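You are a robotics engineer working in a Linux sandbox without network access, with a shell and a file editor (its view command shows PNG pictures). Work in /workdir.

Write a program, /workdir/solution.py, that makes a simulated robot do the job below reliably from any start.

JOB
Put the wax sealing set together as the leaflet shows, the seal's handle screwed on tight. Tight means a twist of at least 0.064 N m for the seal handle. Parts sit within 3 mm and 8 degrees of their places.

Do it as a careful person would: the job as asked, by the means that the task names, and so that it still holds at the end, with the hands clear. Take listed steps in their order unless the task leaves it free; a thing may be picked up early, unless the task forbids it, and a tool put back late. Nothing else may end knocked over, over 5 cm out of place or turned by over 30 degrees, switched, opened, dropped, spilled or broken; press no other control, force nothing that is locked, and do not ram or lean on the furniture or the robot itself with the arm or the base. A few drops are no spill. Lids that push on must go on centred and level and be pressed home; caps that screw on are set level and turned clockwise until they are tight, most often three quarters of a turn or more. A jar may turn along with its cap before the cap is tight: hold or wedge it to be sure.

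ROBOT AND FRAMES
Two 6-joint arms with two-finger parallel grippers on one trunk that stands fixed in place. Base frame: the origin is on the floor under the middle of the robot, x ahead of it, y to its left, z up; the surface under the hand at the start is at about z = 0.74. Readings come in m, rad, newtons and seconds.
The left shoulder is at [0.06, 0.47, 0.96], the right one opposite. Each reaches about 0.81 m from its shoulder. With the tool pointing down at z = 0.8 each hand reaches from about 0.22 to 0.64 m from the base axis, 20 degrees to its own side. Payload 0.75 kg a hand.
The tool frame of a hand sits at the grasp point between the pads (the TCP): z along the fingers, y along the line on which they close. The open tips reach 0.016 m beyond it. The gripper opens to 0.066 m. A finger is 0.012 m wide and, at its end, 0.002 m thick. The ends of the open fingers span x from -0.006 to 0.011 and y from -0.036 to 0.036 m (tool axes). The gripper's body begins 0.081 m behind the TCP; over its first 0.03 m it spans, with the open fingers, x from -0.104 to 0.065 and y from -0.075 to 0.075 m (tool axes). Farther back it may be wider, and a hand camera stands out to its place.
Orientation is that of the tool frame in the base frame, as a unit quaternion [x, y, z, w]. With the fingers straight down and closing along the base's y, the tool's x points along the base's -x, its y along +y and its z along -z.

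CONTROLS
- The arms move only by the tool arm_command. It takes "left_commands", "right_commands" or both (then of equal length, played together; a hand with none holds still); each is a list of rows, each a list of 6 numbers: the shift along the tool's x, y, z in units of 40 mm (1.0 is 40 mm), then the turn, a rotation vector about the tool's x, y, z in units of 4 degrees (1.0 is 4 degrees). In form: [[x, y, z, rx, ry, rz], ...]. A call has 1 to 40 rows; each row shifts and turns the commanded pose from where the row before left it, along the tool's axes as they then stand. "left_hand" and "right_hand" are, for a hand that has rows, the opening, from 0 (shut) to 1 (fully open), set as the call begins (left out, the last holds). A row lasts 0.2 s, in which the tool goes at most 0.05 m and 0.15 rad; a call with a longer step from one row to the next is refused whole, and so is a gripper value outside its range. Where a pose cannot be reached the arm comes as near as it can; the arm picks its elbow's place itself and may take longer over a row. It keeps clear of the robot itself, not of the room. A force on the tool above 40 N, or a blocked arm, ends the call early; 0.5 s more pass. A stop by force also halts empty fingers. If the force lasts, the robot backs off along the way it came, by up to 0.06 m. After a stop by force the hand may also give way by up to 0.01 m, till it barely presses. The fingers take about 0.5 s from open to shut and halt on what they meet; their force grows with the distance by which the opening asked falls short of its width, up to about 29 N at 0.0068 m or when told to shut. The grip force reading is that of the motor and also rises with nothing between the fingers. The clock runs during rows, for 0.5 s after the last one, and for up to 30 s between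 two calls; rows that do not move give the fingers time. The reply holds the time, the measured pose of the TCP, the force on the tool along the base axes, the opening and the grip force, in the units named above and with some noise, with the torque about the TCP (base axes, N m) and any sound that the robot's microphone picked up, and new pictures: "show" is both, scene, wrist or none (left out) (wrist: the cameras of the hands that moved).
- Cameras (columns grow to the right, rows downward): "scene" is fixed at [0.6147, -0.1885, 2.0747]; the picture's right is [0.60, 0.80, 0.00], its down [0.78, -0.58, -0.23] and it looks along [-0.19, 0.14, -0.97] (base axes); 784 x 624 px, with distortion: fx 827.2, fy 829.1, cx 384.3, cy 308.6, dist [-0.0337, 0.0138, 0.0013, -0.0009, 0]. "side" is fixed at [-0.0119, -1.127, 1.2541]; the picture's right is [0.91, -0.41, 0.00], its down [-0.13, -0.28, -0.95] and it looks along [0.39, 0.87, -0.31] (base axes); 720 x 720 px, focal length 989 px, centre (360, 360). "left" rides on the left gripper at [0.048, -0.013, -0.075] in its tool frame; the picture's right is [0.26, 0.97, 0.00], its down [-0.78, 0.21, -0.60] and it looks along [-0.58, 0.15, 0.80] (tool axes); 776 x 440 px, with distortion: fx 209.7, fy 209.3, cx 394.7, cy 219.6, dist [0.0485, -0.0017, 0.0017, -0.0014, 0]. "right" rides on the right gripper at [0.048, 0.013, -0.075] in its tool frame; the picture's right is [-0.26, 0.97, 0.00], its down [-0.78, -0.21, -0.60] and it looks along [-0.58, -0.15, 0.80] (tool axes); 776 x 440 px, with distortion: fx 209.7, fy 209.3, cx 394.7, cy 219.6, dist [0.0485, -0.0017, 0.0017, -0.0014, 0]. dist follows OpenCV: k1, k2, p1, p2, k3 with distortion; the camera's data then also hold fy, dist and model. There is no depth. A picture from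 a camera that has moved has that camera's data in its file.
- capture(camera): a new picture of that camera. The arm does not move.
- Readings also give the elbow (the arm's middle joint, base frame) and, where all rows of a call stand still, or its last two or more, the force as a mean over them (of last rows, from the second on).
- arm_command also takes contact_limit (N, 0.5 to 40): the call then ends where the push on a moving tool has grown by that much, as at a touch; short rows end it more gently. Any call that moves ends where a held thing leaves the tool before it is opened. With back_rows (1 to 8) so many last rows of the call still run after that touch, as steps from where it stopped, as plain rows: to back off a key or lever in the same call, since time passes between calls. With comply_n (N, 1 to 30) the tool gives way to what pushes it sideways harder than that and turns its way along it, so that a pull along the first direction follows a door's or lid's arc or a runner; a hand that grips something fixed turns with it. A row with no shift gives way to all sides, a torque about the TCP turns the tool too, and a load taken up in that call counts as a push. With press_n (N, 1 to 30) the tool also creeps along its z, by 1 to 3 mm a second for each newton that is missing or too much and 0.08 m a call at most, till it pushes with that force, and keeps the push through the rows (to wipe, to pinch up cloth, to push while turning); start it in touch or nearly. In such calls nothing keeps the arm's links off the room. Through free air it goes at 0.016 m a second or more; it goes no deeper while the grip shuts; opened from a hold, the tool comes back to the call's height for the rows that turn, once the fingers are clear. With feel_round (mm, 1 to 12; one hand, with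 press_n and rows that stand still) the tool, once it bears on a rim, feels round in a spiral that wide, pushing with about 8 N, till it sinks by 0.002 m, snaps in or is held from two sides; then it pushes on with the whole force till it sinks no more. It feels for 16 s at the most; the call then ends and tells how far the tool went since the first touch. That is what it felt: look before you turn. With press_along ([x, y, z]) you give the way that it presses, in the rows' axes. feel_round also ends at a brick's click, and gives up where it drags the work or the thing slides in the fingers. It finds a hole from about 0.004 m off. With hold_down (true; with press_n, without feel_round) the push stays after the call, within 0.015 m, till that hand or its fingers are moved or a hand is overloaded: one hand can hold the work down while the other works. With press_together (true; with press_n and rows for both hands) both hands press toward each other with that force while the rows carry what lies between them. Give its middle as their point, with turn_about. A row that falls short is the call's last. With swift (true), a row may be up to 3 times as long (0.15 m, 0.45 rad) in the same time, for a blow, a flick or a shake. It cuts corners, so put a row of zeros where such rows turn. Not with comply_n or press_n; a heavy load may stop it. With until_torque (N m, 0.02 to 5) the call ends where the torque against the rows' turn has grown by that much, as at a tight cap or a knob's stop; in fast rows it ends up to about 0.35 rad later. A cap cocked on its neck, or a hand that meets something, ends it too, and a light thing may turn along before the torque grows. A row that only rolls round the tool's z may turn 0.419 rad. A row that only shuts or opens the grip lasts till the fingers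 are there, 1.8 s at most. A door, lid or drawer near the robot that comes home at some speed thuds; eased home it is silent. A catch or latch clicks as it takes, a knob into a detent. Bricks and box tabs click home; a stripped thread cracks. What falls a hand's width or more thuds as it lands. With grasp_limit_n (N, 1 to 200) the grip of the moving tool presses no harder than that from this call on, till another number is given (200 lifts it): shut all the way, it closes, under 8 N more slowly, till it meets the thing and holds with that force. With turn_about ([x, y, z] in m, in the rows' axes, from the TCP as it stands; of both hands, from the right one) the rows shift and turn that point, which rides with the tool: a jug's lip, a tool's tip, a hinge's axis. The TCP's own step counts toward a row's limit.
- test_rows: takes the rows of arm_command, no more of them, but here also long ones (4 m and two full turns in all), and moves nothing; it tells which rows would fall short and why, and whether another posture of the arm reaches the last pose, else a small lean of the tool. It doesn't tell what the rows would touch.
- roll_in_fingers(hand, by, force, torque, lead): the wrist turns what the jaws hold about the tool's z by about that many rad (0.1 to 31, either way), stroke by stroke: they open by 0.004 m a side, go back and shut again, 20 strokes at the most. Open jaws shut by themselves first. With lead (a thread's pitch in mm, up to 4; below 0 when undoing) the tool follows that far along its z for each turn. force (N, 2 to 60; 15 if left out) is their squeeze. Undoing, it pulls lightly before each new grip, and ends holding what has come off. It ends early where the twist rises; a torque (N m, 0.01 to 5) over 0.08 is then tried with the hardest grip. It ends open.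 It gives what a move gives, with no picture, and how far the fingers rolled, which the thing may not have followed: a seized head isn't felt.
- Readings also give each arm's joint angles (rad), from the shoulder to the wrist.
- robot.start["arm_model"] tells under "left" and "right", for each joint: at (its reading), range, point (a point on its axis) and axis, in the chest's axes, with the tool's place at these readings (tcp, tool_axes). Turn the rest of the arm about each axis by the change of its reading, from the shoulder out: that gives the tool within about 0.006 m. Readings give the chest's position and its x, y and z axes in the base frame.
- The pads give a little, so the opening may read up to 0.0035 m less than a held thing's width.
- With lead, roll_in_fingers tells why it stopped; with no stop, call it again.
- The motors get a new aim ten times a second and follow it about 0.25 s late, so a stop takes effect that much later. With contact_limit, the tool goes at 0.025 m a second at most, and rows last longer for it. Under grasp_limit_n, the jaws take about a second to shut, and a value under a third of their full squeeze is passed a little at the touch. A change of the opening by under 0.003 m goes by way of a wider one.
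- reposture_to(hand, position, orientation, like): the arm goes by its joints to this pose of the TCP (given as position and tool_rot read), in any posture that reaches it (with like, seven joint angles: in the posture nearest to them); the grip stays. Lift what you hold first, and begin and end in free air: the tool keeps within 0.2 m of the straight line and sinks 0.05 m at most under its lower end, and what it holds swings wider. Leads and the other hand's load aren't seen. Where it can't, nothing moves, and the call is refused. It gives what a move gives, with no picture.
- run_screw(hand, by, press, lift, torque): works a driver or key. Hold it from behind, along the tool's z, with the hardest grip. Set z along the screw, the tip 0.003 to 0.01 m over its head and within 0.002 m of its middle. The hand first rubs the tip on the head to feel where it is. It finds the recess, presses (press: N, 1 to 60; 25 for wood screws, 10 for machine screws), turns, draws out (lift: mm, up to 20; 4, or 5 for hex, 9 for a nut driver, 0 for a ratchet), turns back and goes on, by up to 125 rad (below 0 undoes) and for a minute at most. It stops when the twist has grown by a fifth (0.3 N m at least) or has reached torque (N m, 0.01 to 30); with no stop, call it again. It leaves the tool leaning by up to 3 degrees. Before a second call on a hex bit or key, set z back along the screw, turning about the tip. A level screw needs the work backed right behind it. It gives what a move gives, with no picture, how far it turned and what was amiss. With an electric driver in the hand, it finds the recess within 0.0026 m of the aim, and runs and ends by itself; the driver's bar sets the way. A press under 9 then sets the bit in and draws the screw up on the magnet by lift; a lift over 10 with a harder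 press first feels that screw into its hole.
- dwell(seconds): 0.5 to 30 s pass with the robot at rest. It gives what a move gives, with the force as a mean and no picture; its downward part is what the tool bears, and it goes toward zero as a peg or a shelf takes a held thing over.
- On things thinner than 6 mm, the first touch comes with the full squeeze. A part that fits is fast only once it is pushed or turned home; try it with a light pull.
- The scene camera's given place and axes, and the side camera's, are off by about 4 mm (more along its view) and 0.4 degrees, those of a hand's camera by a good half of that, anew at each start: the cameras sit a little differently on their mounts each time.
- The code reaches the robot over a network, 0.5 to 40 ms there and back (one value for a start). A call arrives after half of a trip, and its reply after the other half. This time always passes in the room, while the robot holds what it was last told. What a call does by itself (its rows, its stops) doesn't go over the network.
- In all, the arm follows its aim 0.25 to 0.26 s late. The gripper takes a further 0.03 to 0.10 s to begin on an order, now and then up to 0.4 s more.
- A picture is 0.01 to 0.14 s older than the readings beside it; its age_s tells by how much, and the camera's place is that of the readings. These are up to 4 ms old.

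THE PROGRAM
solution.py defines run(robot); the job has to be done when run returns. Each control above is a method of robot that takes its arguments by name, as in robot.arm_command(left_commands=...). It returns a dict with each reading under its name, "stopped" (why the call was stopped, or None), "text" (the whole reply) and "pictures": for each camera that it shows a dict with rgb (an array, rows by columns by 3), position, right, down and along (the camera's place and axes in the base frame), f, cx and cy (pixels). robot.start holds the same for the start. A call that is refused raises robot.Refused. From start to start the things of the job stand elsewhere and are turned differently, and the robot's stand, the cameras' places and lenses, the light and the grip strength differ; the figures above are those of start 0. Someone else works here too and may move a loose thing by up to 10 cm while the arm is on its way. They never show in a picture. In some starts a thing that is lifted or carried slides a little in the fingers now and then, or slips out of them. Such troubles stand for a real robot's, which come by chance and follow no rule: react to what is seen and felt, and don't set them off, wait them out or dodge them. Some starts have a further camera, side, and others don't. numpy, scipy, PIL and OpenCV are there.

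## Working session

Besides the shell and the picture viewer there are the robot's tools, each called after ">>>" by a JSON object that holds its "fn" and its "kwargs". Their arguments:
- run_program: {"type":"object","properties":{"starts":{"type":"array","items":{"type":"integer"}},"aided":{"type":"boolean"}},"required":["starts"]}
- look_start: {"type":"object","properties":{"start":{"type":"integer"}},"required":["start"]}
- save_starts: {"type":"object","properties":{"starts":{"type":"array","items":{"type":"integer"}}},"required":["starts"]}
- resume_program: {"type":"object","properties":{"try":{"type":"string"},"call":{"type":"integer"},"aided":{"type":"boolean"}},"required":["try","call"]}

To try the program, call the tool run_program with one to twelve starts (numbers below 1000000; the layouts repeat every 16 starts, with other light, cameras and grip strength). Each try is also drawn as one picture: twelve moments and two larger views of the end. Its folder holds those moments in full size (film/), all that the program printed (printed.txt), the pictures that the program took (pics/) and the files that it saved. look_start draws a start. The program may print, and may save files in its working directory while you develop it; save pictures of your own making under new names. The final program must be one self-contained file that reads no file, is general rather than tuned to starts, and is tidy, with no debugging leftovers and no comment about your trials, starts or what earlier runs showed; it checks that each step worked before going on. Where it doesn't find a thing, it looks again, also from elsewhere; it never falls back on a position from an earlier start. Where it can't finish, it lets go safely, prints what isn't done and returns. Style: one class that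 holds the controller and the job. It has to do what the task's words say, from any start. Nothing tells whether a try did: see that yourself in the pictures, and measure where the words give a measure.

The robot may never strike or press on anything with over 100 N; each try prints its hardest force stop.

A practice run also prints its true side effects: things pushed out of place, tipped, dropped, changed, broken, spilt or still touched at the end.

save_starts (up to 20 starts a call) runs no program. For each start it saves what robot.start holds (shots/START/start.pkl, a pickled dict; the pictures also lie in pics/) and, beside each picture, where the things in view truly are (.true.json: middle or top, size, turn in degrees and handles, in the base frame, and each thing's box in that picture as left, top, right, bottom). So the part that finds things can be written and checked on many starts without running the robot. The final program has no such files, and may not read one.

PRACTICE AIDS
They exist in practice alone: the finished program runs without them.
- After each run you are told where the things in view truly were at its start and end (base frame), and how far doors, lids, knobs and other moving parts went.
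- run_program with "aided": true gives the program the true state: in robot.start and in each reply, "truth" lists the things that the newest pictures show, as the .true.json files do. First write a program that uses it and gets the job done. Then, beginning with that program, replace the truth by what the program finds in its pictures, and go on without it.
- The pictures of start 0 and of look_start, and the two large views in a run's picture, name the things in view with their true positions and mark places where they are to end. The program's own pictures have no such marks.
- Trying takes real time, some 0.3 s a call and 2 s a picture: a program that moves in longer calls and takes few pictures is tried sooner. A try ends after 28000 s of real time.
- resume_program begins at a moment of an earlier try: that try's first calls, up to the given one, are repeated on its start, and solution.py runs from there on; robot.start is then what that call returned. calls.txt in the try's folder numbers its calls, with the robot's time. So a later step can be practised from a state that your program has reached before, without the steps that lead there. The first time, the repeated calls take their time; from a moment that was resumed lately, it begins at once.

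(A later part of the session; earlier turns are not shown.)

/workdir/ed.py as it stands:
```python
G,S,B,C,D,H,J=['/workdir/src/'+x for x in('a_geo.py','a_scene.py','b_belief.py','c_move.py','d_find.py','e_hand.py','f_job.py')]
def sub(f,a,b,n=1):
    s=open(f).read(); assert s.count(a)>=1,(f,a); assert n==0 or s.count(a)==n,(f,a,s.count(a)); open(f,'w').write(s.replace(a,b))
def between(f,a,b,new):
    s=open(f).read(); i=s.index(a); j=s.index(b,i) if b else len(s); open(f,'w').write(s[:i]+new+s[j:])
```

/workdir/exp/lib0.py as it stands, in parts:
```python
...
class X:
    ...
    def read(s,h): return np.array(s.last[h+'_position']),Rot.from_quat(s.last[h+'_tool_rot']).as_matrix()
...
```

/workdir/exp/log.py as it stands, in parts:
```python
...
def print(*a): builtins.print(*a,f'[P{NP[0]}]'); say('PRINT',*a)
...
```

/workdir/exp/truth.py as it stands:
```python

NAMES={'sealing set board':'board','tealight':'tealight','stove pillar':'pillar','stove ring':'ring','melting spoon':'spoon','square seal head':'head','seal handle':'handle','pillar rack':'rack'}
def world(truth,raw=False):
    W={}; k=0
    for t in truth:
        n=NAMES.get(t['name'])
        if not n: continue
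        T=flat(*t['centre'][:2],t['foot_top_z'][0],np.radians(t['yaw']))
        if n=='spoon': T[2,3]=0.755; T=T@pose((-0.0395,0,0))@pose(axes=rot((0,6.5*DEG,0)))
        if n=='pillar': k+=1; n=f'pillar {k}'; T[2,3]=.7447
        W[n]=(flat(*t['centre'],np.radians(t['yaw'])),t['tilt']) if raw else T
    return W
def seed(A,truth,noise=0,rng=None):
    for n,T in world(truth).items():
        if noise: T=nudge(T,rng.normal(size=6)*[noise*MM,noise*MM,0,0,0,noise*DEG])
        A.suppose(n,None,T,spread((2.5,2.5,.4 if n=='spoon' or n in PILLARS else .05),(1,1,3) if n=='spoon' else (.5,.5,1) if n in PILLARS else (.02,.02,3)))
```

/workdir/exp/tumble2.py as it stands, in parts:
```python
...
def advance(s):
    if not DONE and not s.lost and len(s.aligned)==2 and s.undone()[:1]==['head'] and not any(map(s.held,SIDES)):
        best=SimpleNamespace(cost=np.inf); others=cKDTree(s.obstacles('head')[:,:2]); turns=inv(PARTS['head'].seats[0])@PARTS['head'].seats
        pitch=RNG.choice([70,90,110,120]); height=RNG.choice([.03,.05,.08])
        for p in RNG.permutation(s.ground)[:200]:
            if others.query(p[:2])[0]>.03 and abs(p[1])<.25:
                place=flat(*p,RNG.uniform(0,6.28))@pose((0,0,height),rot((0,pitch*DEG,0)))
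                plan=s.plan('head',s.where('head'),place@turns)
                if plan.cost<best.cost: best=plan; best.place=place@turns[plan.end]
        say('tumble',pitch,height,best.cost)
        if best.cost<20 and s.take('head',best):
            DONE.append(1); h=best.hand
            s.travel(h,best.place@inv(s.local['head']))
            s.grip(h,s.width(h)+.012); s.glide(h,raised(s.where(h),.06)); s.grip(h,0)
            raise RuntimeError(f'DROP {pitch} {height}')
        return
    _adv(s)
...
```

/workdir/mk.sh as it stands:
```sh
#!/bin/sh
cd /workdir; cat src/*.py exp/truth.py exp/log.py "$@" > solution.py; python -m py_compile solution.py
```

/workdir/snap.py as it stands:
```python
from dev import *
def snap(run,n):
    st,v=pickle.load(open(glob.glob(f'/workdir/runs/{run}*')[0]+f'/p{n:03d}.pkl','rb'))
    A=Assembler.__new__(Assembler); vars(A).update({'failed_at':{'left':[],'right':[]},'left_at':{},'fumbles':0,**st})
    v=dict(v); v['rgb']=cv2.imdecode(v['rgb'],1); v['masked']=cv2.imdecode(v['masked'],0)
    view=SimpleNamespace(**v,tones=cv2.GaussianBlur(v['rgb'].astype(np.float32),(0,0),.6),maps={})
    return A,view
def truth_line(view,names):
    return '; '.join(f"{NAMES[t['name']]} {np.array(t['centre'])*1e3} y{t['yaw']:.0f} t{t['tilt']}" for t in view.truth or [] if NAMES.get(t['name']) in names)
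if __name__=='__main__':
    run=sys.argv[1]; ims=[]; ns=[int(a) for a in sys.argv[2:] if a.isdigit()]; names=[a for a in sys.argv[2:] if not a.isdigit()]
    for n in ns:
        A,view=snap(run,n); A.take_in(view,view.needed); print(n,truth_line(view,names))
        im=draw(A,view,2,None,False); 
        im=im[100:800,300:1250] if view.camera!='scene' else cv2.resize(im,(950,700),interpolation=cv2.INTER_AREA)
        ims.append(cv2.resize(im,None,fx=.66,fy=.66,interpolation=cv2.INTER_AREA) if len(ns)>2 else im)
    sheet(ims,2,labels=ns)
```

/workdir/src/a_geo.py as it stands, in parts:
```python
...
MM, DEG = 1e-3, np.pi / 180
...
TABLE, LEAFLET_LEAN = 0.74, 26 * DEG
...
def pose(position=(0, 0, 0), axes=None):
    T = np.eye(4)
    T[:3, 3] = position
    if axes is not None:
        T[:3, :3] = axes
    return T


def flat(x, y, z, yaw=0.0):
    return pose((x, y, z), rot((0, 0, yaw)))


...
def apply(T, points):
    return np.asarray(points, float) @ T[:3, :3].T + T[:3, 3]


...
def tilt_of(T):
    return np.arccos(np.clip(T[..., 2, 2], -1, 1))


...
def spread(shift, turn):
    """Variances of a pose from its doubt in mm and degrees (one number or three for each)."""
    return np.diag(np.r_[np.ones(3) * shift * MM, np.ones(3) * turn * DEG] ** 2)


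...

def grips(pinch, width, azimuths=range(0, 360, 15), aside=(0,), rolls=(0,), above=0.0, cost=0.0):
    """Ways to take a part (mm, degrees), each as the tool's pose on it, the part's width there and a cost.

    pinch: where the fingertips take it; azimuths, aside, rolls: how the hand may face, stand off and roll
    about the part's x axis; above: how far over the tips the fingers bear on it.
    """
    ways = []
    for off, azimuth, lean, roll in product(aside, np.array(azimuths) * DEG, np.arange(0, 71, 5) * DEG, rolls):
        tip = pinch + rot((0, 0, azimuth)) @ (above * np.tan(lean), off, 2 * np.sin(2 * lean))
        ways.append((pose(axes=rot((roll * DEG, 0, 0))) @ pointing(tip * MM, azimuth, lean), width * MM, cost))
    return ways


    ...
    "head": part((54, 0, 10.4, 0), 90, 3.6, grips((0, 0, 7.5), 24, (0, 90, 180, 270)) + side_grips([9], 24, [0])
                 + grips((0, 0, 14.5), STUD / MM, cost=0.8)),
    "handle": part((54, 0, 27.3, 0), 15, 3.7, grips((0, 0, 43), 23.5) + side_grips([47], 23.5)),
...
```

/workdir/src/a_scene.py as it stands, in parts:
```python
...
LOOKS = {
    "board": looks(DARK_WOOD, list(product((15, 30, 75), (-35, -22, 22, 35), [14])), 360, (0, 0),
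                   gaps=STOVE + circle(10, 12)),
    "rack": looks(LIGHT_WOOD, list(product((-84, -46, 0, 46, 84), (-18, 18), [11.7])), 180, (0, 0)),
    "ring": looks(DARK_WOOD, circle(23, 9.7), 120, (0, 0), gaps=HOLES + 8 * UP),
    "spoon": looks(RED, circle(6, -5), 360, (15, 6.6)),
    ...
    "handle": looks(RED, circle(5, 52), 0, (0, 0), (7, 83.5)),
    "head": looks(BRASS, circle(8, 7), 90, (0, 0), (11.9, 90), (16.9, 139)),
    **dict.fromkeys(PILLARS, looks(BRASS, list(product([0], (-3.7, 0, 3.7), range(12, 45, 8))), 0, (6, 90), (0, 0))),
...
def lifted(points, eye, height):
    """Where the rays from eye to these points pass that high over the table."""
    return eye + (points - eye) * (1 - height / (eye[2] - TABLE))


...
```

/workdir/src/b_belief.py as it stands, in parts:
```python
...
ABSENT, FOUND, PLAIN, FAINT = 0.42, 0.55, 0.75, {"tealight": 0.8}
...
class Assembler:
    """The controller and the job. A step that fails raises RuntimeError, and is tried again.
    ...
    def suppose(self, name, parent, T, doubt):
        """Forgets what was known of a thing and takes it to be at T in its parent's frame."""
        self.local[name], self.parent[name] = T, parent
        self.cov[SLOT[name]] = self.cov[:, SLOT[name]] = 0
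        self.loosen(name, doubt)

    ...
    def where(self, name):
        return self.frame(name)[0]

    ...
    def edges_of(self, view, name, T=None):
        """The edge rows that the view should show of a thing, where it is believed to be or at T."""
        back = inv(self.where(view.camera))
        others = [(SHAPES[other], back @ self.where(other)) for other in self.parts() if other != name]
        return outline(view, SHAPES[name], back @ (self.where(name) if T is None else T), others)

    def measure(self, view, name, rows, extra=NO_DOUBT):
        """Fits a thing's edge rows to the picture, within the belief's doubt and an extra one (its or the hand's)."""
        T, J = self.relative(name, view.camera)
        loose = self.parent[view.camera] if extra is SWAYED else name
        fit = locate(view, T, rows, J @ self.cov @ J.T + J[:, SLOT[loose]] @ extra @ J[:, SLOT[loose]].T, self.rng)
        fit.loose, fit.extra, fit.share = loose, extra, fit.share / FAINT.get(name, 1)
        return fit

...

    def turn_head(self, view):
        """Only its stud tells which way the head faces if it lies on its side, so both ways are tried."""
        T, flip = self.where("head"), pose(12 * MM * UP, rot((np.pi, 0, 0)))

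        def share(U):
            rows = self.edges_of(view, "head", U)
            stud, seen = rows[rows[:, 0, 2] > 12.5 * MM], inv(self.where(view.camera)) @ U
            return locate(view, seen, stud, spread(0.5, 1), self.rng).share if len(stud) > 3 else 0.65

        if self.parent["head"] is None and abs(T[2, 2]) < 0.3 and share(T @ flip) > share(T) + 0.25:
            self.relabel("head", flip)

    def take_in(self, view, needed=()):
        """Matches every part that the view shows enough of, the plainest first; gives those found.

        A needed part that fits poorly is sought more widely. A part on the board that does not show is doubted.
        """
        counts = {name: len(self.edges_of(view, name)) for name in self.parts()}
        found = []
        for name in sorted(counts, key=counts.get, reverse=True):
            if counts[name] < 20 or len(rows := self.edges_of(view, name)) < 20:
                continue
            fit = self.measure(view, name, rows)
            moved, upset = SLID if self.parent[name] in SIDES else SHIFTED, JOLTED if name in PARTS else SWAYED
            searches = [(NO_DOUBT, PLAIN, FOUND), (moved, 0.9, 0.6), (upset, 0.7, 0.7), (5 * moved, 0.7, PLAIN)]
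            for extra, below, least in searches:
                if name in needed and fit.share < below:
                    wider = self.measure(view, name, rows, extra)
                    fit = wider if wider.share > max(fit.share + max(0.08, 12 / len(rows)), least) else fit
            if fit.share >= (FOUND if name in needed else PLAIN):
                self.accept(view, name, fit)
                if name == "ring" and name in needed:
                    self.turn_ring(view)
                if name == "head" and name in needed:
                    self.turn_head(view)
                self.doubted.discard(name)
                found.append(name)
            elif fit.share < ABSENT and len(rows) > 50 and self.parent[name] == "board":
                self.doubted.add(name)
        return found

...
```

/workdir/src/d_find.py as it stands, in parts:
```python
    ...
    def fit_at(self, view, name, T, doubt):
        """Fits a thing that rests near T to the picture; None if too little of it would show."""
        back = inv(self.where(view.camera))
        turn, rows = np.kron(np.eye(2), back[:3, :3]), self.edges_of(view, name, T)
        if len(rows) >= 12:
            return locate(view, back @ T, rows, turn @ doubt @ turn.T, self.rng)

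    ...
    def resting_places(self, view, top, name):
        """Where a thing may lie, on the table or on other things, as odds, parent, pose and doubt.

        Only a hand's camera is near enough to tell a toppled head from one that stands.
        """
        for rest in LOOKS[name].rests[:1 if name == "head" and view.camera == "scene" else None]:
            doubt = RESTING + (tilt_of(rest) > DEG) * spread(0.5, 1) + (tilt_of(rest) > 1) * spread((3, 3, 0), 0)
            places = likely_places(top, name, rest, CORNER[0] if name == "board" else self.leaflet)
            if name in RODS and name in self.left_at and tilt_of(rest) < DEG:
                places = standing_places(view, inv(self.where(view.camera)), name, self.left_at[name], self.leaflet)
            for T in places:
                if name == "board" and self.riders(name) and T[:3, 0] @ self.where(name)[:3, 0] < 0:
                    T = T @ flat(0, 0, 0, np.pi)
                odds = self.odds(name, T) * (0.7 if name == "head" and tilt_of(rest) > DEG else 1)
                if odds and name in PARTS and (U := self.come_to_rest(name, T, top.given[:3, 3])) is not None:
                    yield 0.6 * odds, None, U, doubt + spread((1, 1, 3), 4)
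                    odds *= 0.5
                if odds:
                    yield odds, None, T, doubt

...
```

View /workdir/v/a.png

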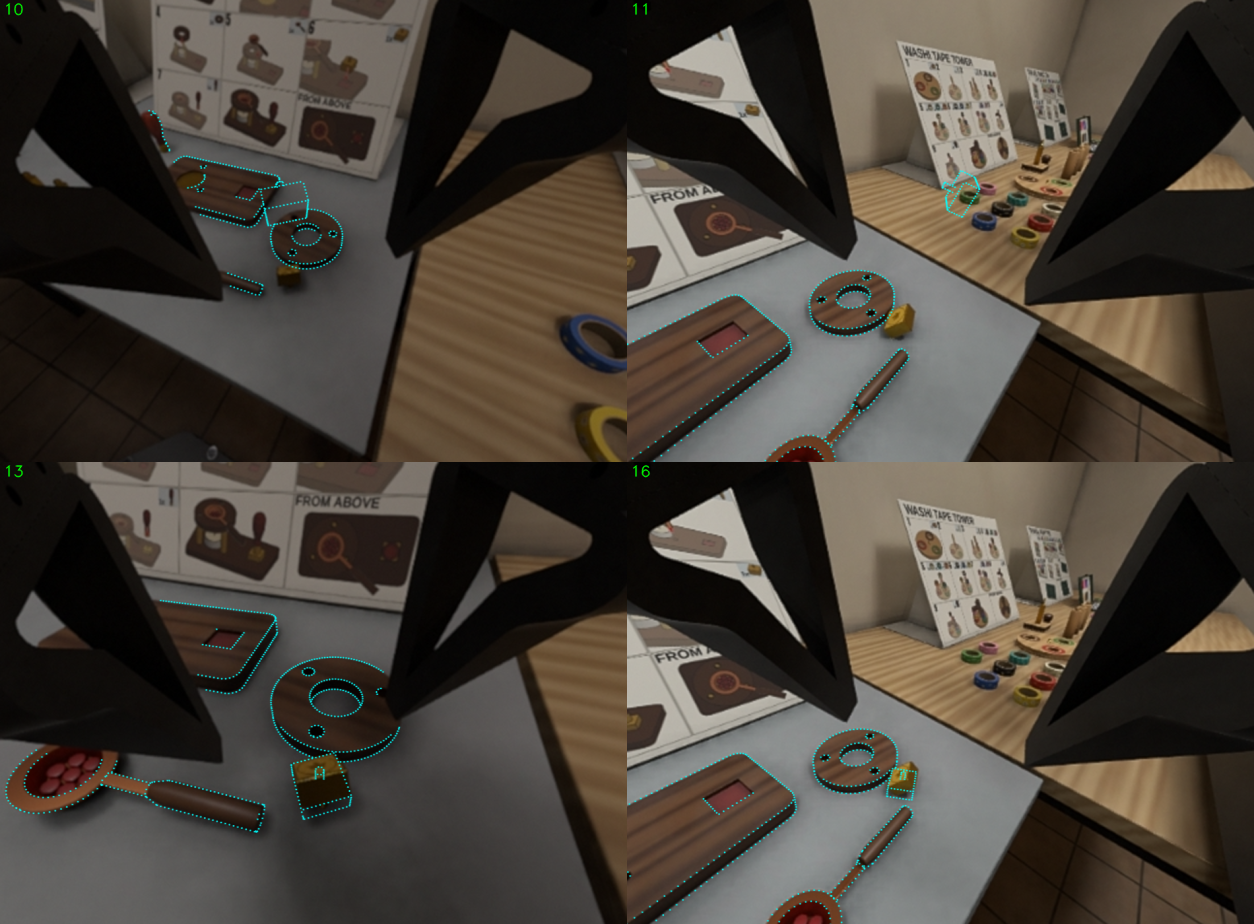

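```bash
cd /workdir && export OMP_NUM_THREADS=1 OPENBLAS_NUM_THREADS=1; cat > /tmp/e.py <<'EOF'
from ed import *
sub(B,'''    def turn_head(self, view):
''','''    def topple_head(self, view, fit):
        """A fallen head may lie in ways that look alike from afar, so all are tried; gives a plainly better fit, or this."""
        camera, centre = self.where(view.camera), LOOKS["head"].patches.mean(0)
        eye, middle, doubt = camera[:3, 3], apply(camera @ fit.pose, centre), spread((2.5, 2.5, 0.5), (1, 1, 8))
        best, spot = fit, eye + (middle - eye) * (eye[2] - TABLE) / (eye[2] - middle[2])
        for rest, yaw in product(LOOKS["head"].rests, np.arange(0, 360, 20) * DEG):
            anchor = apply(rest, centre)
            T = flat(*lifted(spot, eye, anchor[2])[:2], TABLE, yaw) @ pose(anchor * [-1, -1, 0]) @ rest
            best = max(best, self.fit_at(view, "head", T, doubt) or best, key=lambda fit: fit.share)
        if best.share < max(0.7, fit.share + 0.1):
            return fit
        self.suppose("head", None, camera @ best.pose, doubt)
        return self.measure(view, "head", self.edges_of(view, "head"))

    def turn_head(self, view):
''')
sub(B,'''            if fit.share >= (FOUND if name in needed else PLAIN):
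''','''            fallen = name in needed and name in self.left_at and self.parent[name] is None
            if name == "head" and fallen and fit.share < PLAIN:
                fit = self.topple_head(view, fit)
            if fit.share >= (FOUND if name in needed else PLAIN):
''')
sub(D,'(0.7 if name == "head" and tilt_of(rest) > DEG else 1)','(0.85 if name == "head" and tilt_of(rest) > DEG else 1)')
EOF
python /tmp/e.py; cat > t55.py <<'EOF'
from snap import *
import time,re
_t=Assembler.topple_head
def th(s,v,fit):
    t=time.time(); r=_t(s,v,fit); print('   topple %.2f -> %.2f %.0fs'%(fit.share,r.share,time.time()-t),end=''); return r
Assembler.topple_head=th
cases=[('036_start181',n) for n in (13,14,18)]+[('036_start184',n) for n in (12,13,22,23,24,25,34,35,38,39,42,43,46,47)]+[('034_start178',n) for n in (8,9)]+[('034_start177',n) for n in (6,8,9)]
for f in sorted(glob.glob('runs/03[0-6]*/log.txt')):
    run=f.split('/')[1]
    if run in('036_start181','036_start184'): continue
    for m in re.finditer(r'P(\d+) #.*hea/\d+:([0-6]\d|7[0-4])\+([\d+]+)',open(f).read()):
        A,v=snap(run,int(m[1]))
        if 'head' in v.needed and A.parent['head'] is None and 'head' in A.left_at: cases.append((run,int(m[1])))
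for run,n in cases:
    A,v=snap(run,n); A.left_at.setdefault('head',A.where('head')[:3,3]); t0=np.degrees(tilt_of(A.where('head')))
    print(run,n,truth_line(v,['head'])[-10:],end=''); A.take_in(v,v.needed); T=A.where('head'); print('  tilt %.0f -> %.0f dir %.0f'%(t0,np.degrees(tilt_of(T)),np.degrees(np.arctan2(T[1,2],T[0,2]))))
EOF
python t55.py
```

```text
036_start181 13  y-58 t141   topple 0.59 -> 0.86 5s  tilt 6 -> 143 dir -146
036_start181 14  y-58 t141   topple 0.55 -> 0.86 4s  tilt 3 -> 144 dir -147
036_start181 18  y-58 t141   topple 0.55 -> 0.91 4s  tilt 6 -> 143 dir -148
036_start184 12 ] y55 t141   topple 0.58 -> 0.93 3s  tilt 0 -> 141 dir -35
036_start184 13 ] y55 t141   topple 0.61 -> 1.00 4s  tilt 0 -> 140 dir -33
036_start184 22  y140 t141   topple 0.73 -> 0.97 4s  tilt 20 -> 141 dir 47
036_start184 23  y140 t141   topple 0.73 -> 0.90 4s  tilt 22 -> 140 dir 52
036_start184 24  y140 t141  tilt 24 -> 34 dir -113
036_start184 25  y140 t141  tilt 34 -> 39 dir -125
036_start184 34 y-168 t141   topple 0.58 -> 0.98 3s  tilt 2 -> 143 dir -77
036_start184 35 y-168 t141   topple 0.49 -> 0.96 4s  tilt 0 -> 143 dir -78
036_start184 38 y-168 t141  tilt 0 -> 1 dir 2
036_start184 39 y-168 t141   topple 0.48 -> 0.87 4s  tilt 0 -> 142 dir -78
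036_start184 42 y-168 t141  tilt 0 -> 0 dir -106
036_start184 43 y-168 t141   topple 0.35 -> 0.89 4s  tilt 0 -> 142 dir -78
036_start184 46 y-168 t141  tilt 0 -> 0 dir -107
036_start184 47 y-168 t141   topple 0.48 -> 0.90 4s  tilt 0 -> 142 dir -78
034_start178 8 ] y-165 t0   topple 0.61 -> 0.94 4s  tilt 90 -> 0 dir -23
034_start178 9 ] y-165 t0  tilt 90 -> 91 dir -165
034_start177 6 .] y173 t0   topple 0.39 -> 0.75 5s  tilt 139 -> 2 dir 138
034_start177 8 .] y173 t0   topple 0.66 -> 0.89 5s  tilt 139 -> 1 dir 59
034_start177 9 .] y173 t0   topple 0.59 -> 0.75 5s  tilt 143 -> 1 dir 52
033_start156 106 .] y78 t90   topple 0.41 -> 0.88 5s  tilt 0 -> 89 dir 77
034_start176 14 .] y22 t90  tilt 91 -> 102 dir 113
034_start177 23 ] y-55 t90  tilt 89 -> 89 dir -55
035_start175 88 ] y135 t90   topple 0.74 -> 0.89 3s  tilt 91 -> 90 dir -134
035_start176 106 .] y113 t0   topple 0.73 -> 0.84 4s  tilt 0 -> 2 dir 30
035_start177 75 ] y-76 t90  tilt 93 -> 98 dir 14
035_start178 68  y-87 t141   topple 0.58 -> 1.00 4s  tilt 139 -> 143 dir 4
035_start178 69  y-87 t141   topple 0.50 -> 1.00 5s  tilt 138 -> 139 dir 4
035_start181 66 ] y-73 t90  tilt 90 -> 96 dir -73
035_start181 102  y102 t160   topple 0.50 -> 0.65 2s  tilt 8 -> 0 dir 53
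035_start181 106  y102 t160   topple 0.56 -> 0.66 2s  tilt 8 -> 0 dir -79
035_start181 107  y102 t160   topple 0.51 -> 0.63 2s  tilt 15 -> 1 dir -100
036_start185 21 .] y127 t0   topple 0.71 -> 0.88 4s  tilt 4 -> 2 dir 3
```

```bash
cd /workdir && cat > /tmp/e.py <<'EOF'
from ed import *
sub(S,'(16.9, 139)','(17, 141)')
sub(G,'rolls=(0,), above=0.0, cost=0.0):','rolls=(0,), above=0.0, cost=0.0, steepest=70):')
sub(G,'''above: how far over the tips the fingers bear on it.''','''above: how far over the tips the fingers bear on it; steepest: the most it leans.''')
sub(G,'''np.arange(0, 71, 5) * DEG, rolls):''','''np.arange(0, steepest + 1, 5) * DEG, rolls):''')
sub(G,'STUD / MM, cost=0.8)','STUD / MM, cost=0.8, steepest=40)')
sub(B,'''"""A fallen head may lie in ways that look alike from afar, so all are tried; gives a plainly better fit, or this."""''','''"""Tries all the ways in which a fallen head may lie; gives a plainly better fit, or else this one."""''')
sub(G,'''    for off, azimuth, lean, roll in product(aside, np.array(azimuths) * DEG, np.arange(0, steepest + 1, 5) * DEG, rolls):
''','''    leans = np.arange(0, steepest + 1, 5) * DEG
    for off, azimuth, lean, roll in product(aside, np.array(azimuths) * DEG, leans, rolls):
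''')
EOF
python /tmp/e.py; cat src/*.py | awk 'length>122'; sed -i 's/pitch=RNG.choice(\[70,90,110,120\]); height=RNG.choice(\[.03,.05,.08\])/pitch=RNG.choice([65,70]); height=RNG.choice([.06,.08])/; s/and abs(p\[1\])<.25:/and abs(p[1])<.2 and p[0]>.38:/' exp/tumble2.py; ./mk.sh exp/tumble2.py; mkdir -p old/src_037; cp src/*.py old/src_037
```

```text
(no output)
```

>>> {"fn": "run_program", "kwargs": {"starts": [181,184,178,177,189,190], "aided": true}}

```text
start 181: the program ran to its end; ended at 486 s after 344 calls; force stops 0; side effects: none; picture: runs/037_start181/film.png
truly, at the start (base frame, m): sealing set board middle [0.491, -0.031, 0.747], turned -86.0 degrees; tealight middle [0.576, 0.254, 0.747], turned -122.0 degrees; stove pillar middle [0.376, 0.181, 0.773], turned -84.0 degrees; stove pillar middle [0.381, 0.135, 0.773], turned -84.0 degrees; stove pillar middle [0.386, 0.089, 0.773], turned -84.0 degrees; stove ring middle [0.462, -0.187, 0.745], turned 84.0 degrees; melting spoon middle [0.373, -0.113, 0.748], turned -84.0 degrees; square seal head middle [0.549, -0.277, 0.75], turned -51.0 degrees; seal handle middle [0.546, 0.112, 0.773], turned -148.0 degrees; pillar rack middle [0.383, 0.112, 0.746], turned -84.0 degrees; letter-m type block middle [0.426, 0.33, 0.752], turned -87.0 degrees; letter-t type block middle [0.411, 0.41, 0.752], turned -85.0 degrees; letter-u type block middle [0.511, 0.335, 0.752], turned -94.0 degrees; sealing set leaflet middle [0.695, -0.025, 0.873], turned -90.0 degrees; maple washi roll middle [0.306, -0.454, 0.755], turned -90.0 degrees; daisy washi roll middle [0.379, -0.454, 0.747], turned -90.0 degrees
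truly, at the end (base frame, m): sealing set board middle [0.484, -0.037, 0.747], turned -89.0 degrees; tealight middle [0.576, 0.254, 0.747], turned -122.0 degrees; stove pillar middle [0.376, 0.181, 0.773], turned -84.0 degrees; stove pillar middle [0.381, 0.135, 0.773], turned -84.0 degrees; stove pillar middle [0.386, 0.089, 0.773], turned -84.0 degrees; stove ring middle [0.462, -0.187, 0.745], turned 84.0 degrees; melting spoon middle [0.373, -0.113, 0.748], turned -84.0 degrees; square seal head middle [0.485, -0.091, 0.761], turned -88.0 degrees; seal handle middle [0.546, 0.112, 0.773], turned -148.0 degrees; maple washi roll middle [0.306, -0.454, 0.755], turned -90.0 degrees; spotted washi roll middle [0.306, -0.527, 0.747], turned -90.0 degrees; daisy washi roll middle [0.379, -0.454, 0.747], turned -90.0 degrees; letter-w type block middle [0.376, 0.483, 0.752], turned -86.0 degrees; maple washi roll middle [0.379, -0.527, 0.747], turned -90.0 degrees; locking wedge middle [0.361, 0.55, 0.75], turned -10.0 degrees; striped washi roll middle [0.306, -0.6, 0.747], turned -90.0 degrees
Step failed: DROP 65 0.06 [P9]
Step failed: the right arm is at the end of its reach [P39]
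CAP [P67]

start 184: the program ran to its end; ended at 427 s after 217 calls; force stops 0; side effects: none; picture: runs/037_start184/film.png
truly, at the start (base frame, m): sealing set board middle [0.49, -0.105, 0.747], turned -106.0 degrees; tealight middle [0.484, 0.145, 0.747], turned 52.0 degrees; stove pillar middle [0.347, 0.055, 0.773], turned -83.0 degrees; stove pillar middle [0.352, 0.01, 0.773], turned -83.0 degrees; stove pillar middle [0.358, -0.036, 0.773], turned -83.0 degrees; stove ring middle [0.481, -0.27, 0.745], turned 0.0 degrees; melting spoon middle [0.377, -0.218, 0.748], turned -98.0 degrees; square seal head middle [0.4, 0.122, 0.75], turned -52.0 degrees; seal handle middle [0.546, 0.116, 0.773], turned 60.0 degrees; pillar rack middle [0.355, -0.013, 0.746], turned -83.0 degrees; letter-m type block middle [0.426, 0.28, 0.752], turned -87.0 degrees; sealing set leaflet middle [0.69, -0.091, 0.873], turned -93.0 degrees; maple washi roll middle [0.306, -0.504, 0.755], turned -90.0 degrees; letter-t type block middle [0.411, 0.36, 0.752], turned -85.0 degrees; letter-u type block middle [0.511, 0.285, 0.752], turned -94.0 degrees
truly, at the end (base frame, m): sealing set board middle [0.49, -0.105, 0.747], turned -106.0 degrees; tealight middle [0.484, 0.145, 0.747], turned 52.0 degrees; stove pillar middle [0.347, 0.055, 0.773], turned -83.0 degrees; stove pillar middle [0.352, 0.01, 0.773], turned -83.0 degrees; stove pillar middle [0.358, -0.036, 0.773], turned -83.0 degrees; stove ring middle [0.481, -0.27, 0.745], turned 0.0 degrees; melting spoon middle [0.377, -0.218, 0.748], turned -98.0 degrees; square seal head middle [0.476, -0.157, 0.761], turned -16.0 degrees; seal handle middle [0.546, 0.116, 0.773], turned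 60.0 degrees; maple washi roll middle [0.306, -0.504, 0.755], turned -90.0 degrees; letter-w type block middle [0.376, 0.433, 0.752], turned -86.0 degrees; daisy washi roll middle [0.379, -0.504, 0.747], turned -90.0 degrees; spotted washi roll middle [0.306, -0.577, 0.747], turned -90.0 degrees; maple washi roll middle [0.379, -0.577, 0.747], turned -90.0 degrees; letter-t type block middle [0.411, 0.36, 0.752], turned -85.0 degrees; starry washi roll middle [0.452, -0.504, 0.747], turned -90.0 degrees
Step failed: not where it should be: head [P6]
Step failed: DROP 70 0.08 [P11]
CAP [P42]

start 178: the program ran to its end; ended at 290 s after 146 calls; force stops 0; side effects: none; picture: runs/037_start178/film.png
truly, at the start (base frame, m): sealing set board middle [0.509, -0.031, 0.747], turned -87.0 degrees; tealight middle [0.523, 0.11, 0.747], turned 34.0 degrees; stove pillar middle [0.341, 0.156, 0.773], turned -90.0 degrees; stove pillar middle [0.342, 0.11, 0.773], turned -90.0 degrees; stove pillar middle [0.342, 0.064, 0.773], turned -90.0 degrees; stove ring middle [0.524, -0.198, 0.745], turned -144.0 degrees; melting spoon middle [0.382, -0.176, 0.748], turned -110.0 degrees; square seal head middle [0.384, -0.067, 0.75], turned -164.0 degrees; seal handle middle [0.483, 0.187, 0.773], turned 101.0 degrees; letter-m type block middle [0.426, 0.33, 0.752], turned -87.0 degrees; pillar rack middle [0.342, 0.087, 0.746], turned -90.0 degrees; letter-u type block middle [0.511, 0.335, 0.752], turned -94.0 degrees; letter-t type block middle [0.411, 0.41, 0.752], turned -85.0 degrees; letter-w type block middle [0.376, 0.483, 0.752], turned -86.0 degrees; type holder middle [0.516, 0.505, 0.753], turned -90.0 degrees; locking wedge middle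 [0.361, 0.55, 0.75], turned -10.0 degrees
truly, at the end (base frame, m): sealing set board middle [0.509, -0.03, 0.747], turned -87.0 degrees; tealight middle [0.523, 0.11, 0.747], turned 34.0 degrees; stove pillar middle [0.341, 0.156, 0.773], turned -90.0 degrees; stove pillar middle [0.342, 0.11, 0.773], turned -90.0 degrees; stove pillar middle [0.342, 0.064, 0.773], turned -90.0 degrees; stove ring middle [0.524, -0.198, 0.745], turned -144.0 degrees; melting spoon middle [0.382, -0.176, 0.748], turned -110.0 degrees; square seal head middle [0.513, -0.084, 0.761], turned -88.0 degrees; seal handle middle [0.483, 0.187, 0.773], turned 101.0 degrees; maple washi roll middle [0.306, -0.454, 0.755], turned -90.0 degrees; spotted washi roll middle [0.306, -0.527, 0.747], turned -90.0 degrees; letter-w type block middle [0.376, 0.483, 0.752], turned -86.0 degrees; daisy washi roll middle [0.379, -0.454, 0.747], turned -90.0 degrees; locking wedge middle [0.361, 0.55, 0.75], turned -10.0 degrees; maple washi roll middle [0.379, -0.527, 0.747], turned -90.0 degrees; striped washi roll middle [0.306, -0.6, 0.747], turned -90.0 degrees
Step failed: DROP 65 0.06 [P9]
CAP [P29]

start 177: the program ran to its end; ended at 268 s after 138 calls; force stops 0; side effects: none; picture: runs/037_start177/film.png
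truly, at the start (base frame, m): sealing set board middle [0.516, -0.025, 0.747], turned -90.0 degrees; tealight middle [0.474, 0.135, 0.747], turned -58.0 degrees; stove pillar middle [0.384, 0.191, 0.773], turned -81.0 degrees; stove pillar middle [0.391, 0.146, 0.773], turned -81.0 degrees; stove pillar middle [0.398, 0.1, 0.773], turned -81.0 degrees; stove ring middle [0.525, -0.198, 0.745], turned -72.0 degrees; melting spoon middle [0.358, -0.158, 0.748], turned -80.0 degrees; square seal head middle [0.429, -0.224, 0.75], turned 173.0 degrees; seal handle middle [0.33, -0.021, 0.773], turned 37.0 degrees; pillar rack middle [0.394, 0.123, 0.746], turned -81.0 degrees; letter-m type block middle [0.426, 0.33, 0.752], turned -87.0 degrees; letter-u type block middle [0.511, 0.335, 0.752], turned -94.0 degrees; letter-t type block middle [0.411, 0.41, 0.752], turned -85.0 degrees; sealing set leaflet middle [0.695, -0.025, 0.873], turned -90.0 degrees; letter-w type block middle [0.376, 0.483, 0.752], turned -86.0 degrees
truly, at the end (base frame, m): sealing set board middle [0.516, -0.024, 0.747], turned -90.0 degrees; tealight middle [0.474, 0.135, 0.747], turned -58.0 degrees; stove pillar middle [0.384, 0.191, 0.773], turned -81.0 degrees; stove pillar middle [0.391, 0.146, 0.773], turned -81.0 degrees; stove pillar middle [0.398, 0.1, 0.773], turned -81.0 degrees; stove ring middle [0.525, -0.198, 0.745], turned -72.0 degrees; melting spoon middle [0.358, -0.158, 0.748], turned -80.0 degrees; square seal head middle [0.517, -0.078, 0.761], turned -88.0 degrees; seal handle middle [0.33, -0.021, 0.773], turned 37.0 degrees; maple washi roll middle [0.306, -0.454, 0.755], turned -90.0 degrees; spotted washi roll middle [0.306, -0.527, 0.747], turned -90.0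 degrees; letter-w type block middle [0.376, 0.483, 0.752], turned -86.0 degrees; daisy washi roll middle [0.379, -0.454, 0.747], turned -90.0 degrees; locking wedge middle [0.361, 0.55, 0.75], turned -10.0 degrees; maple washi roll middle [0.379, -0.527, 0.747], turned -90.0 degrees; striped washi roll middle [0.306, -0.6, 0.747], turned -90.0 degrees
Step failed: DROP 70 0.06 [P9]
CAP [P29]

start 189: the program ran to its end; ended at 281 s after 151 calls; force stops 0; side effects: none; picture: runs/037_start189/film.png
truly, at the start (base frame, m): sealing set board middle [0.583, 0.018, 0.747], turned -90.0 degrees; tealight middle [0.544, 0.156, 0.747], turned -156.0 degrees; stove pillar middle [0.452, 0.159, 0.773], turned -106.0 degrees; stove pillar middle [0.44, 0.115, 0.773], turned -106.0 degrees; stove pillar middle [0.427, 0.071, 0.773], turned -106.0 degrees; stove ring middle [0.551, -0.151, 0.745], turned -92.0 degrees; melting spoon middle [0.46, -0.162, 0.748], turned -85.0 degrees; square seal head middle [0.49, -0.054, 0.75], turned -76.0 degrees; seal handle middle [0.493, 0.268, 0.773], turned -172.0 degrees; pillar rack middle [0.433, 0.093, 0.746], turned -106.0 degrees; letter-m type block middle [0.476, 0.38, 0.752], turned -87.0 degrees; letter-t type block middle [0.461, 0.46, 0.752], turned -85.0 degrees; letter-u type block middle [0.561, 0.385, 0.752], turned -94.0 degrees; maple washi roll middle [0.356, -0.404, 0.755], turned -90.0 degrees; daisy washi roll middle [0.429, -0.404, 0.747], turned -90.0 degrees; letter-w type block middle [0.426, 0.533, 0.752], turned -86.0 degrees
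truly, at the end (base frame, m): sealing set board middle [0.583, 0.018, 0.747], turned -89.0 degrees; tealight middle [0.544, 0.156, 0.747], turned -156.0 degrees; stove pillar middle [0.452, 0.159, 0.773], turned -106.0 degrees; stove pillar middle [0.44, 0.115, 0.773], turned -106.0 degrees; stove pillar middle [0.427, 0.071, 0.773], turned -106.0 degrees; stove ring middle [0.551, -0.151, 0.745], turned -92.0 degrees; melting spoon middle [0.46, -0.162, 0.748], turned -85.0 degrees; square seal head middle [0.584, -0.035, 0.761], turned -89.0 degrees; seal handle middle [0.493, 0.268, 0.773], turned -172.0 degrees; maple washi roll middle [0.356, -0.404, 0.755], turned -90.0 degrees; spotted washi roll middle [0.356, -0.477, 0.747], turned -90.0 degrees; striped washi roll middle [0.356, -0.55, 0.747], turned -90.0 degrees; maple washi roll middle [0.429, -0.477, 0.747], turned -90.0 degrees; letter-w type block middle [0.426, 0.533, 0.752], turned -86.0 degrees; daisy washi roll middle [0.429, -0.404, 0.747], turned -90.0 degrees; fern washi roll middle [0.429, -0.55, 0.747], turned -90.0 degrees
Step failed: DROP 65 0.08 [P9]
CAP [P29]

start 190: the program ran to its end; ended at 290 s after 147 calls; force stops 0; side effects: none; picture: runs/037_start190/film.png
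truly, at the start (base frame, m): sealing set board middle [0.568, -0.005, 0.747], turned -94.0 degrees; tealight middle [0.593, 0.194, 0.747], turned -37.0 degrees; stove pillar middle [0.449, 0.151, 0.773], turned -88.0 degrees; stove pillar middle [0.451, 0.105, 0.773], turned -88.0 degrees; stove pillar middle [0.452, 0.059, 0.773], turned -88.0 degrees; stove ring middle [0.552, -0.214, 0.745], turned 89.0 degrees; melting spoon middle [0.448, -0.135, 0.748], turned -73.0 degrees; square seal head middle [0.371, -0.073, 0.75], turned -51.0 degrees; seal handle middle [0.4, 0.248, 0.773], turned 70.0 degrees; letter-m type block middle [0.476, 0.33, 0.752], turned -87.0 degrees; pillar rack middle [0.451, 0.082, 0.746], turned -88.0 degrees; letter-t type block middle [0.461, 0.41, 0.752], turned -85.0 degrees; letter-u type block middle [0.561, 0.335, 0.752], turned -94.0 degrees; letter-w type block middle [0.426, 0.483, 0.752], turned -86.0 degrees; locking wedge middle [0.411, 0.55, 0.75], turned -10.0 degrees
truly, at the end (base frame, m): sealing set board middle [0.568, -0.004, 0.747], turned -94.0 degrees; tealight middle [0.593, 0.194, 0.747], turned -37.0 degrees; stove pillar middle [0.449, 0.151, 0.773], turned -88.0 degrees; stove pillar middle [0.451, 0.105, 0.773], turned -88.0 degrees; stove pillar middle [0.452, 0.059, 0.773], turned -88.0 degrees; stove ring middle [0.552, -0.214, 0.745], turned 89.0 degrees; melting spoon middle [0.448, -0.135, 0.748], turned -73.0 degrees; square seal head middle [0.565, -0.058, 0.761], turned 86.0 degrees; seal handle middle [0.4, 0.248, 0.773], turned 70.0 degrees; maple washi roll middle [0.356, -0.454, 0.755], turned -90.0 degrees; spotted washi roll middle [0.356, -0.527, 0.747], turned -90.0 degrees;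 daisy washi roll middle [0.429, -0.454, 0.747], turned -90.0 degrees; letter-w type block middle [0.426, 0.483, 0.752], turned -86.0 degrees; striped washi roll middle [0.356, -0.6, 0.747], turned -90.0 degrees; locking wedge middle [0.411, 0.55, 0.75], turned -10.0 degrees; maple washi roll middle [0.429, -0.527, 0.747], turned -90.0 degrees
Step failed: DROP 70 0.08 [P9]
CAP [P29]
```

```bash
cd /workdir; python brief.py 037; f() { sed -E 's/ (rac|rin|pil[123]|spo|han|tea)\/[0-9]+:[0-9+]+(\([0-9]+mmW?\))?//g' | cut -c1-165; }; awk '/>put head board/{p=1} p' runs/037_start181/log.txt | head -64 | f; cat src/*.py > solution.py; python -m py_compile solution.py; wc -l solution.py; python -m pyflakes solution.py 2>&1 | head
```

```text
037_177  Sr35 !DROP 70 0.06! S hea@141r115_T. hea@196r50. END 256
037_178  Sl30 !DROP 65 0.06! S hea@150l105_T. hea@203r50. END 278
037_181  Sr30 !DROP 65 0.06! S hea@140r90_T. hea@199r50.. hea@289r5 ! at the end of its reach! S hea@333. hea@364r5. hea@414r10.. END 473
037_184  Sl40 !where it should be: head! Sl20 !DROP 70 0.08! S hea@201l15* hea@218l110_T. hea@276r55_T. hea@358r0. END 415
037_189  Sr30 !DROP 65 0.08! S hea@138r95_T. hea@193r50. END 267
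037_190  Sl30 !DROP 70 0.08! S hea@152l130_T. hea@201r50. END 276
 >put head board [54.   0.  10.4]/180/0  #112 t229/276
  >travel right [ 491.8 -103.1  795.5]/-85/129  #112 t229/276
  P25 #118 boa/299:88+89 hea/98:91
    held head [11.3 -0.6 23.1] ax[-44.3  -0.1] yaw-173.6 on board [56.1 -0.7 31.4] ax[0.1 0.4] yaw178.0 w 0.023
  P26 #121 boa/289:84+84 hea/98:77+87
    held head [11.5 -0.5 22.7] ax[-44.3  -0. ] yaw-173.7 on board [54.2 -1.8 22.5] ax[ 0.4 -0.1] yaw179.9 w 0.023
  >settle right [ 492.5 -101.7  780.5]/-82/129 [11.5 -0.5 22.7] 0.6  #121 t246/298
   c [ 1.2  0.2 -3.8] went [ 0.3 -0.1 -3.8] F [-9.3 -4.4  3.3]
   c [ 1.   0.3 -1.1] went [ 2.4  1.1 -1. ] F [-8.6 -5.4  3.4]
   c [-0.7 -0.5 -0.4] went [-0.1 -0.2 -0.3] F [-1.2 -1.1  1.1]
   c [-0.6 -0.3 -0.2] went [-0.9 -0.2 -0.3] F [-1.9 -0.7  1.6]
  P27 #127 boa/255:80+80 hea/99:84+89
    held head [11.5 -0.6 22.6] ax[-44.4   0.2] yaw-173.3 on board [53.7 -1.1 17.2] ax[0.1 0. ] yaw179.9 w 0.023
  >sink right [ 492.5 -101.7  773.8]/-82/129 [11.5 -0.6 22.6] 0.0036 0.6  #127 t250/305
   c [ 0.8 -0.2 -1.2] went [ 0.6 -0.  -0.8] F [-2.9 -0.9  2.2]
   c [ 0.4 -0.1 -2.2] went [-0.7 -0.3 -2.2] F [-8.4 -2.2  3.5]
   c [0.8 0.  0. ] went [1.1 0.2 0.1] F [-9.9 -3.7  4.8]
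   c [ 0.  -0.1 -2.2] went [ 1.5 -0.1 -0.6] F [-9.1 -4.8  5.6]
   c [-1. -0.  0.] went [ 0.1 -0.1 -0.1] F [ 0.2 -1.8  4.9]
   c [-1.1  0.   0. ] went [-0.   0.1 -0.1] F [ 4.2 -0.7  5. ]
   c [-1.1 -0.1  0. ] went [-0.2 -0.2 -0. ] F [-5.  -1.8  4.9]
   c [-0.9  0.1  0. ] went [-0.  0.  0.] F [ 1.6 -1.   3.9]
   c [-0.9  0.1  0. ] went [ 0.   0.1 -0. ] F [ 1.5 -0.3  4.6]
   c [-0.9 -0.   0. ] went [ 0. -0. -0.] F [3.8 1.5 5. ]
   c [-0.9  0.   0. ] went [0.  0.1 0. ] F [7.3 1.6 4.5]
   c [-1.  -0.1  0. ] went [-0.1 -0.  -0.1] F [3.  0.4 4.4]
   c [-0.9 -0.   0. ] went [ 0.   0.1 -0. ] F [ 3.1 -0.1  4.5]
   c [-0.9 -0.1  0. ] went [-0.1 -0.  -0. ] F [7. 1. 4.]
   c [-0.9 -0.1  0. ] went [-0.4 -0.2 -0.1] F [3.  0.1 5.2]
   c [-0.6  0.1  0. ] went [-0.2 -0.  -0.1] F [8.1 1.9 4.5]
   c [-0.5  0.1  0. ] went [-0.1 -0.1 -0.1] F [ 0.1 -0.9  6.1]
   c [-0.4  0.2  0. ] went [-0.1  0.1  0.1] F [ 2.1 -0.8  5.2]
   c [-0.3  0.1 -2.2] went [ 0.   0.1 -0. ] F [-0.2 -1.5  6.5]
   c [-0.3  0.1 -2.2] went [ 0.3  0.1 -0.3] F [ 5.8 -1.8  9.5]
  P28 #149 boa/237:79+80 hea/74:74 hea/74:76+82
    held head [11.3 -0.6 22.5] ax[-43.9   0.6] yaw-172.5 on board [54.6  0.3 14. ] ax[ 0.9 -0.4] yaw179.4 w 0.0229
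  P29 #152 boa/258:45 boa/258:68+80(3mmW) hea/98:67 hea/98:67+87(2mmW)
    held head [13.4 -0.7 22.8] ax[-51.  -0.] yaw-168.4 on board [55.3 -3.3 13.1] ax[-13.   -0.6] yaw-178.9 w 0.0229
  P30 #155 boa/326:76+78 hea/84:94
    held head [13.4 -0.8 23.2] ax[-50.6   0.2] yaw-169.4 on board [52.8 -5.7 18.4] ax[0.7 0.2] yaw-178.7 w 0.0229
  >settle right [ 488.8 -106.7  780.1]/-82/118 [13.4 -0.8 23.2] 0.6  #155 t275/342
   c [ 4.  -0.7 -0.9] went [ 1.5 -0.  -2.2] F [-7.6 -3.9  3.7]
   c [ 3.  -0.7  0.6] went [ 2.4 -0.2 -0.8] F [-5.2 -2.1  3.8]
   c [ 1.3 -0.6  1.1] went [ 1.3 -0.9  0.3] F [-8.4 -3.6  3.5]
  P31 #160 boa/305:81+82 hea/81:88+83
    held head [13.4 -0.8 23.4] ax[-50.3  -0.1] yaw-170.4 on board [54.5 -0.2 15.8] ax[1.  0.5] yaw-179.7 w 0.0229
  >sink right [ 488.6 -106.6  773.9]/-82/119 [13.4 -0.8 23.4] 0.0036 0.6  #160 t279/349
   c [ 0.1  0.4 -2.2] went [ 0.4  0.5 -3.5] F [4.2 2.3 1.3]
   c [-0.1 -0.  -2.2] went [-0.  -0.1 -0.7] F [-3.9 -2.2  3.7]
   c [-0.1  0.1 -2.2] went [ 0.7  0.2 -1.3] F [-1.4 -0.3  2.3]
   c [-0.6 -0.  -2.2] went [ 0.   0.1 -0.3] F [-8.4 -4.1  4.3]
  P32 #166 boa/259:81+73 hea/52:83+90
    held head [14.1 -0.6 23.4] ax[-51.5  -0.3] yaw-170.3 on board [54.2  0.1 10.1] ax[-2.9 -0. ] yaw-179.7 w 0.0229
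  P33 #171 boa/386:84 hea/137:73 hea/137:72+72
     head on board [54.9  0.1 12.1] ax[ 5.7 -1.7] yaw-179.0 
>fit head  #171 t289/361
 plan head cost=0.1703 hand=right grasp=[ 1.4  0.  24.5]/180/175 width=0.024 end=1 turn=[0. 0. 0.]/0/0
 >take head cost=0.1703 hand=right grasp=[ 1.4  0.  24.5]/180/175 width=0.024 end=1 turn=[0. 0. 0.]/0/0  #171 t289/361
  >travel right [486.8 -94.5 819.9]/-86/169 0.066  #171 t289/361
  P34 #176 boa/379:99 hea/76:91
     head on board [53.4  0.4 11.9] ax[ 6.3 -1.5] yaw-176.7 
  P35 #179 boa/330:95 hea/159:89+89
     head on board [53.2  0.4 12. ] ax[ 6.7 -1.6] yaw-176.4 
  P36 #182 boa/322:94 hea/157:78
1712 solution.py
python3.13: No module named pyflakes
```

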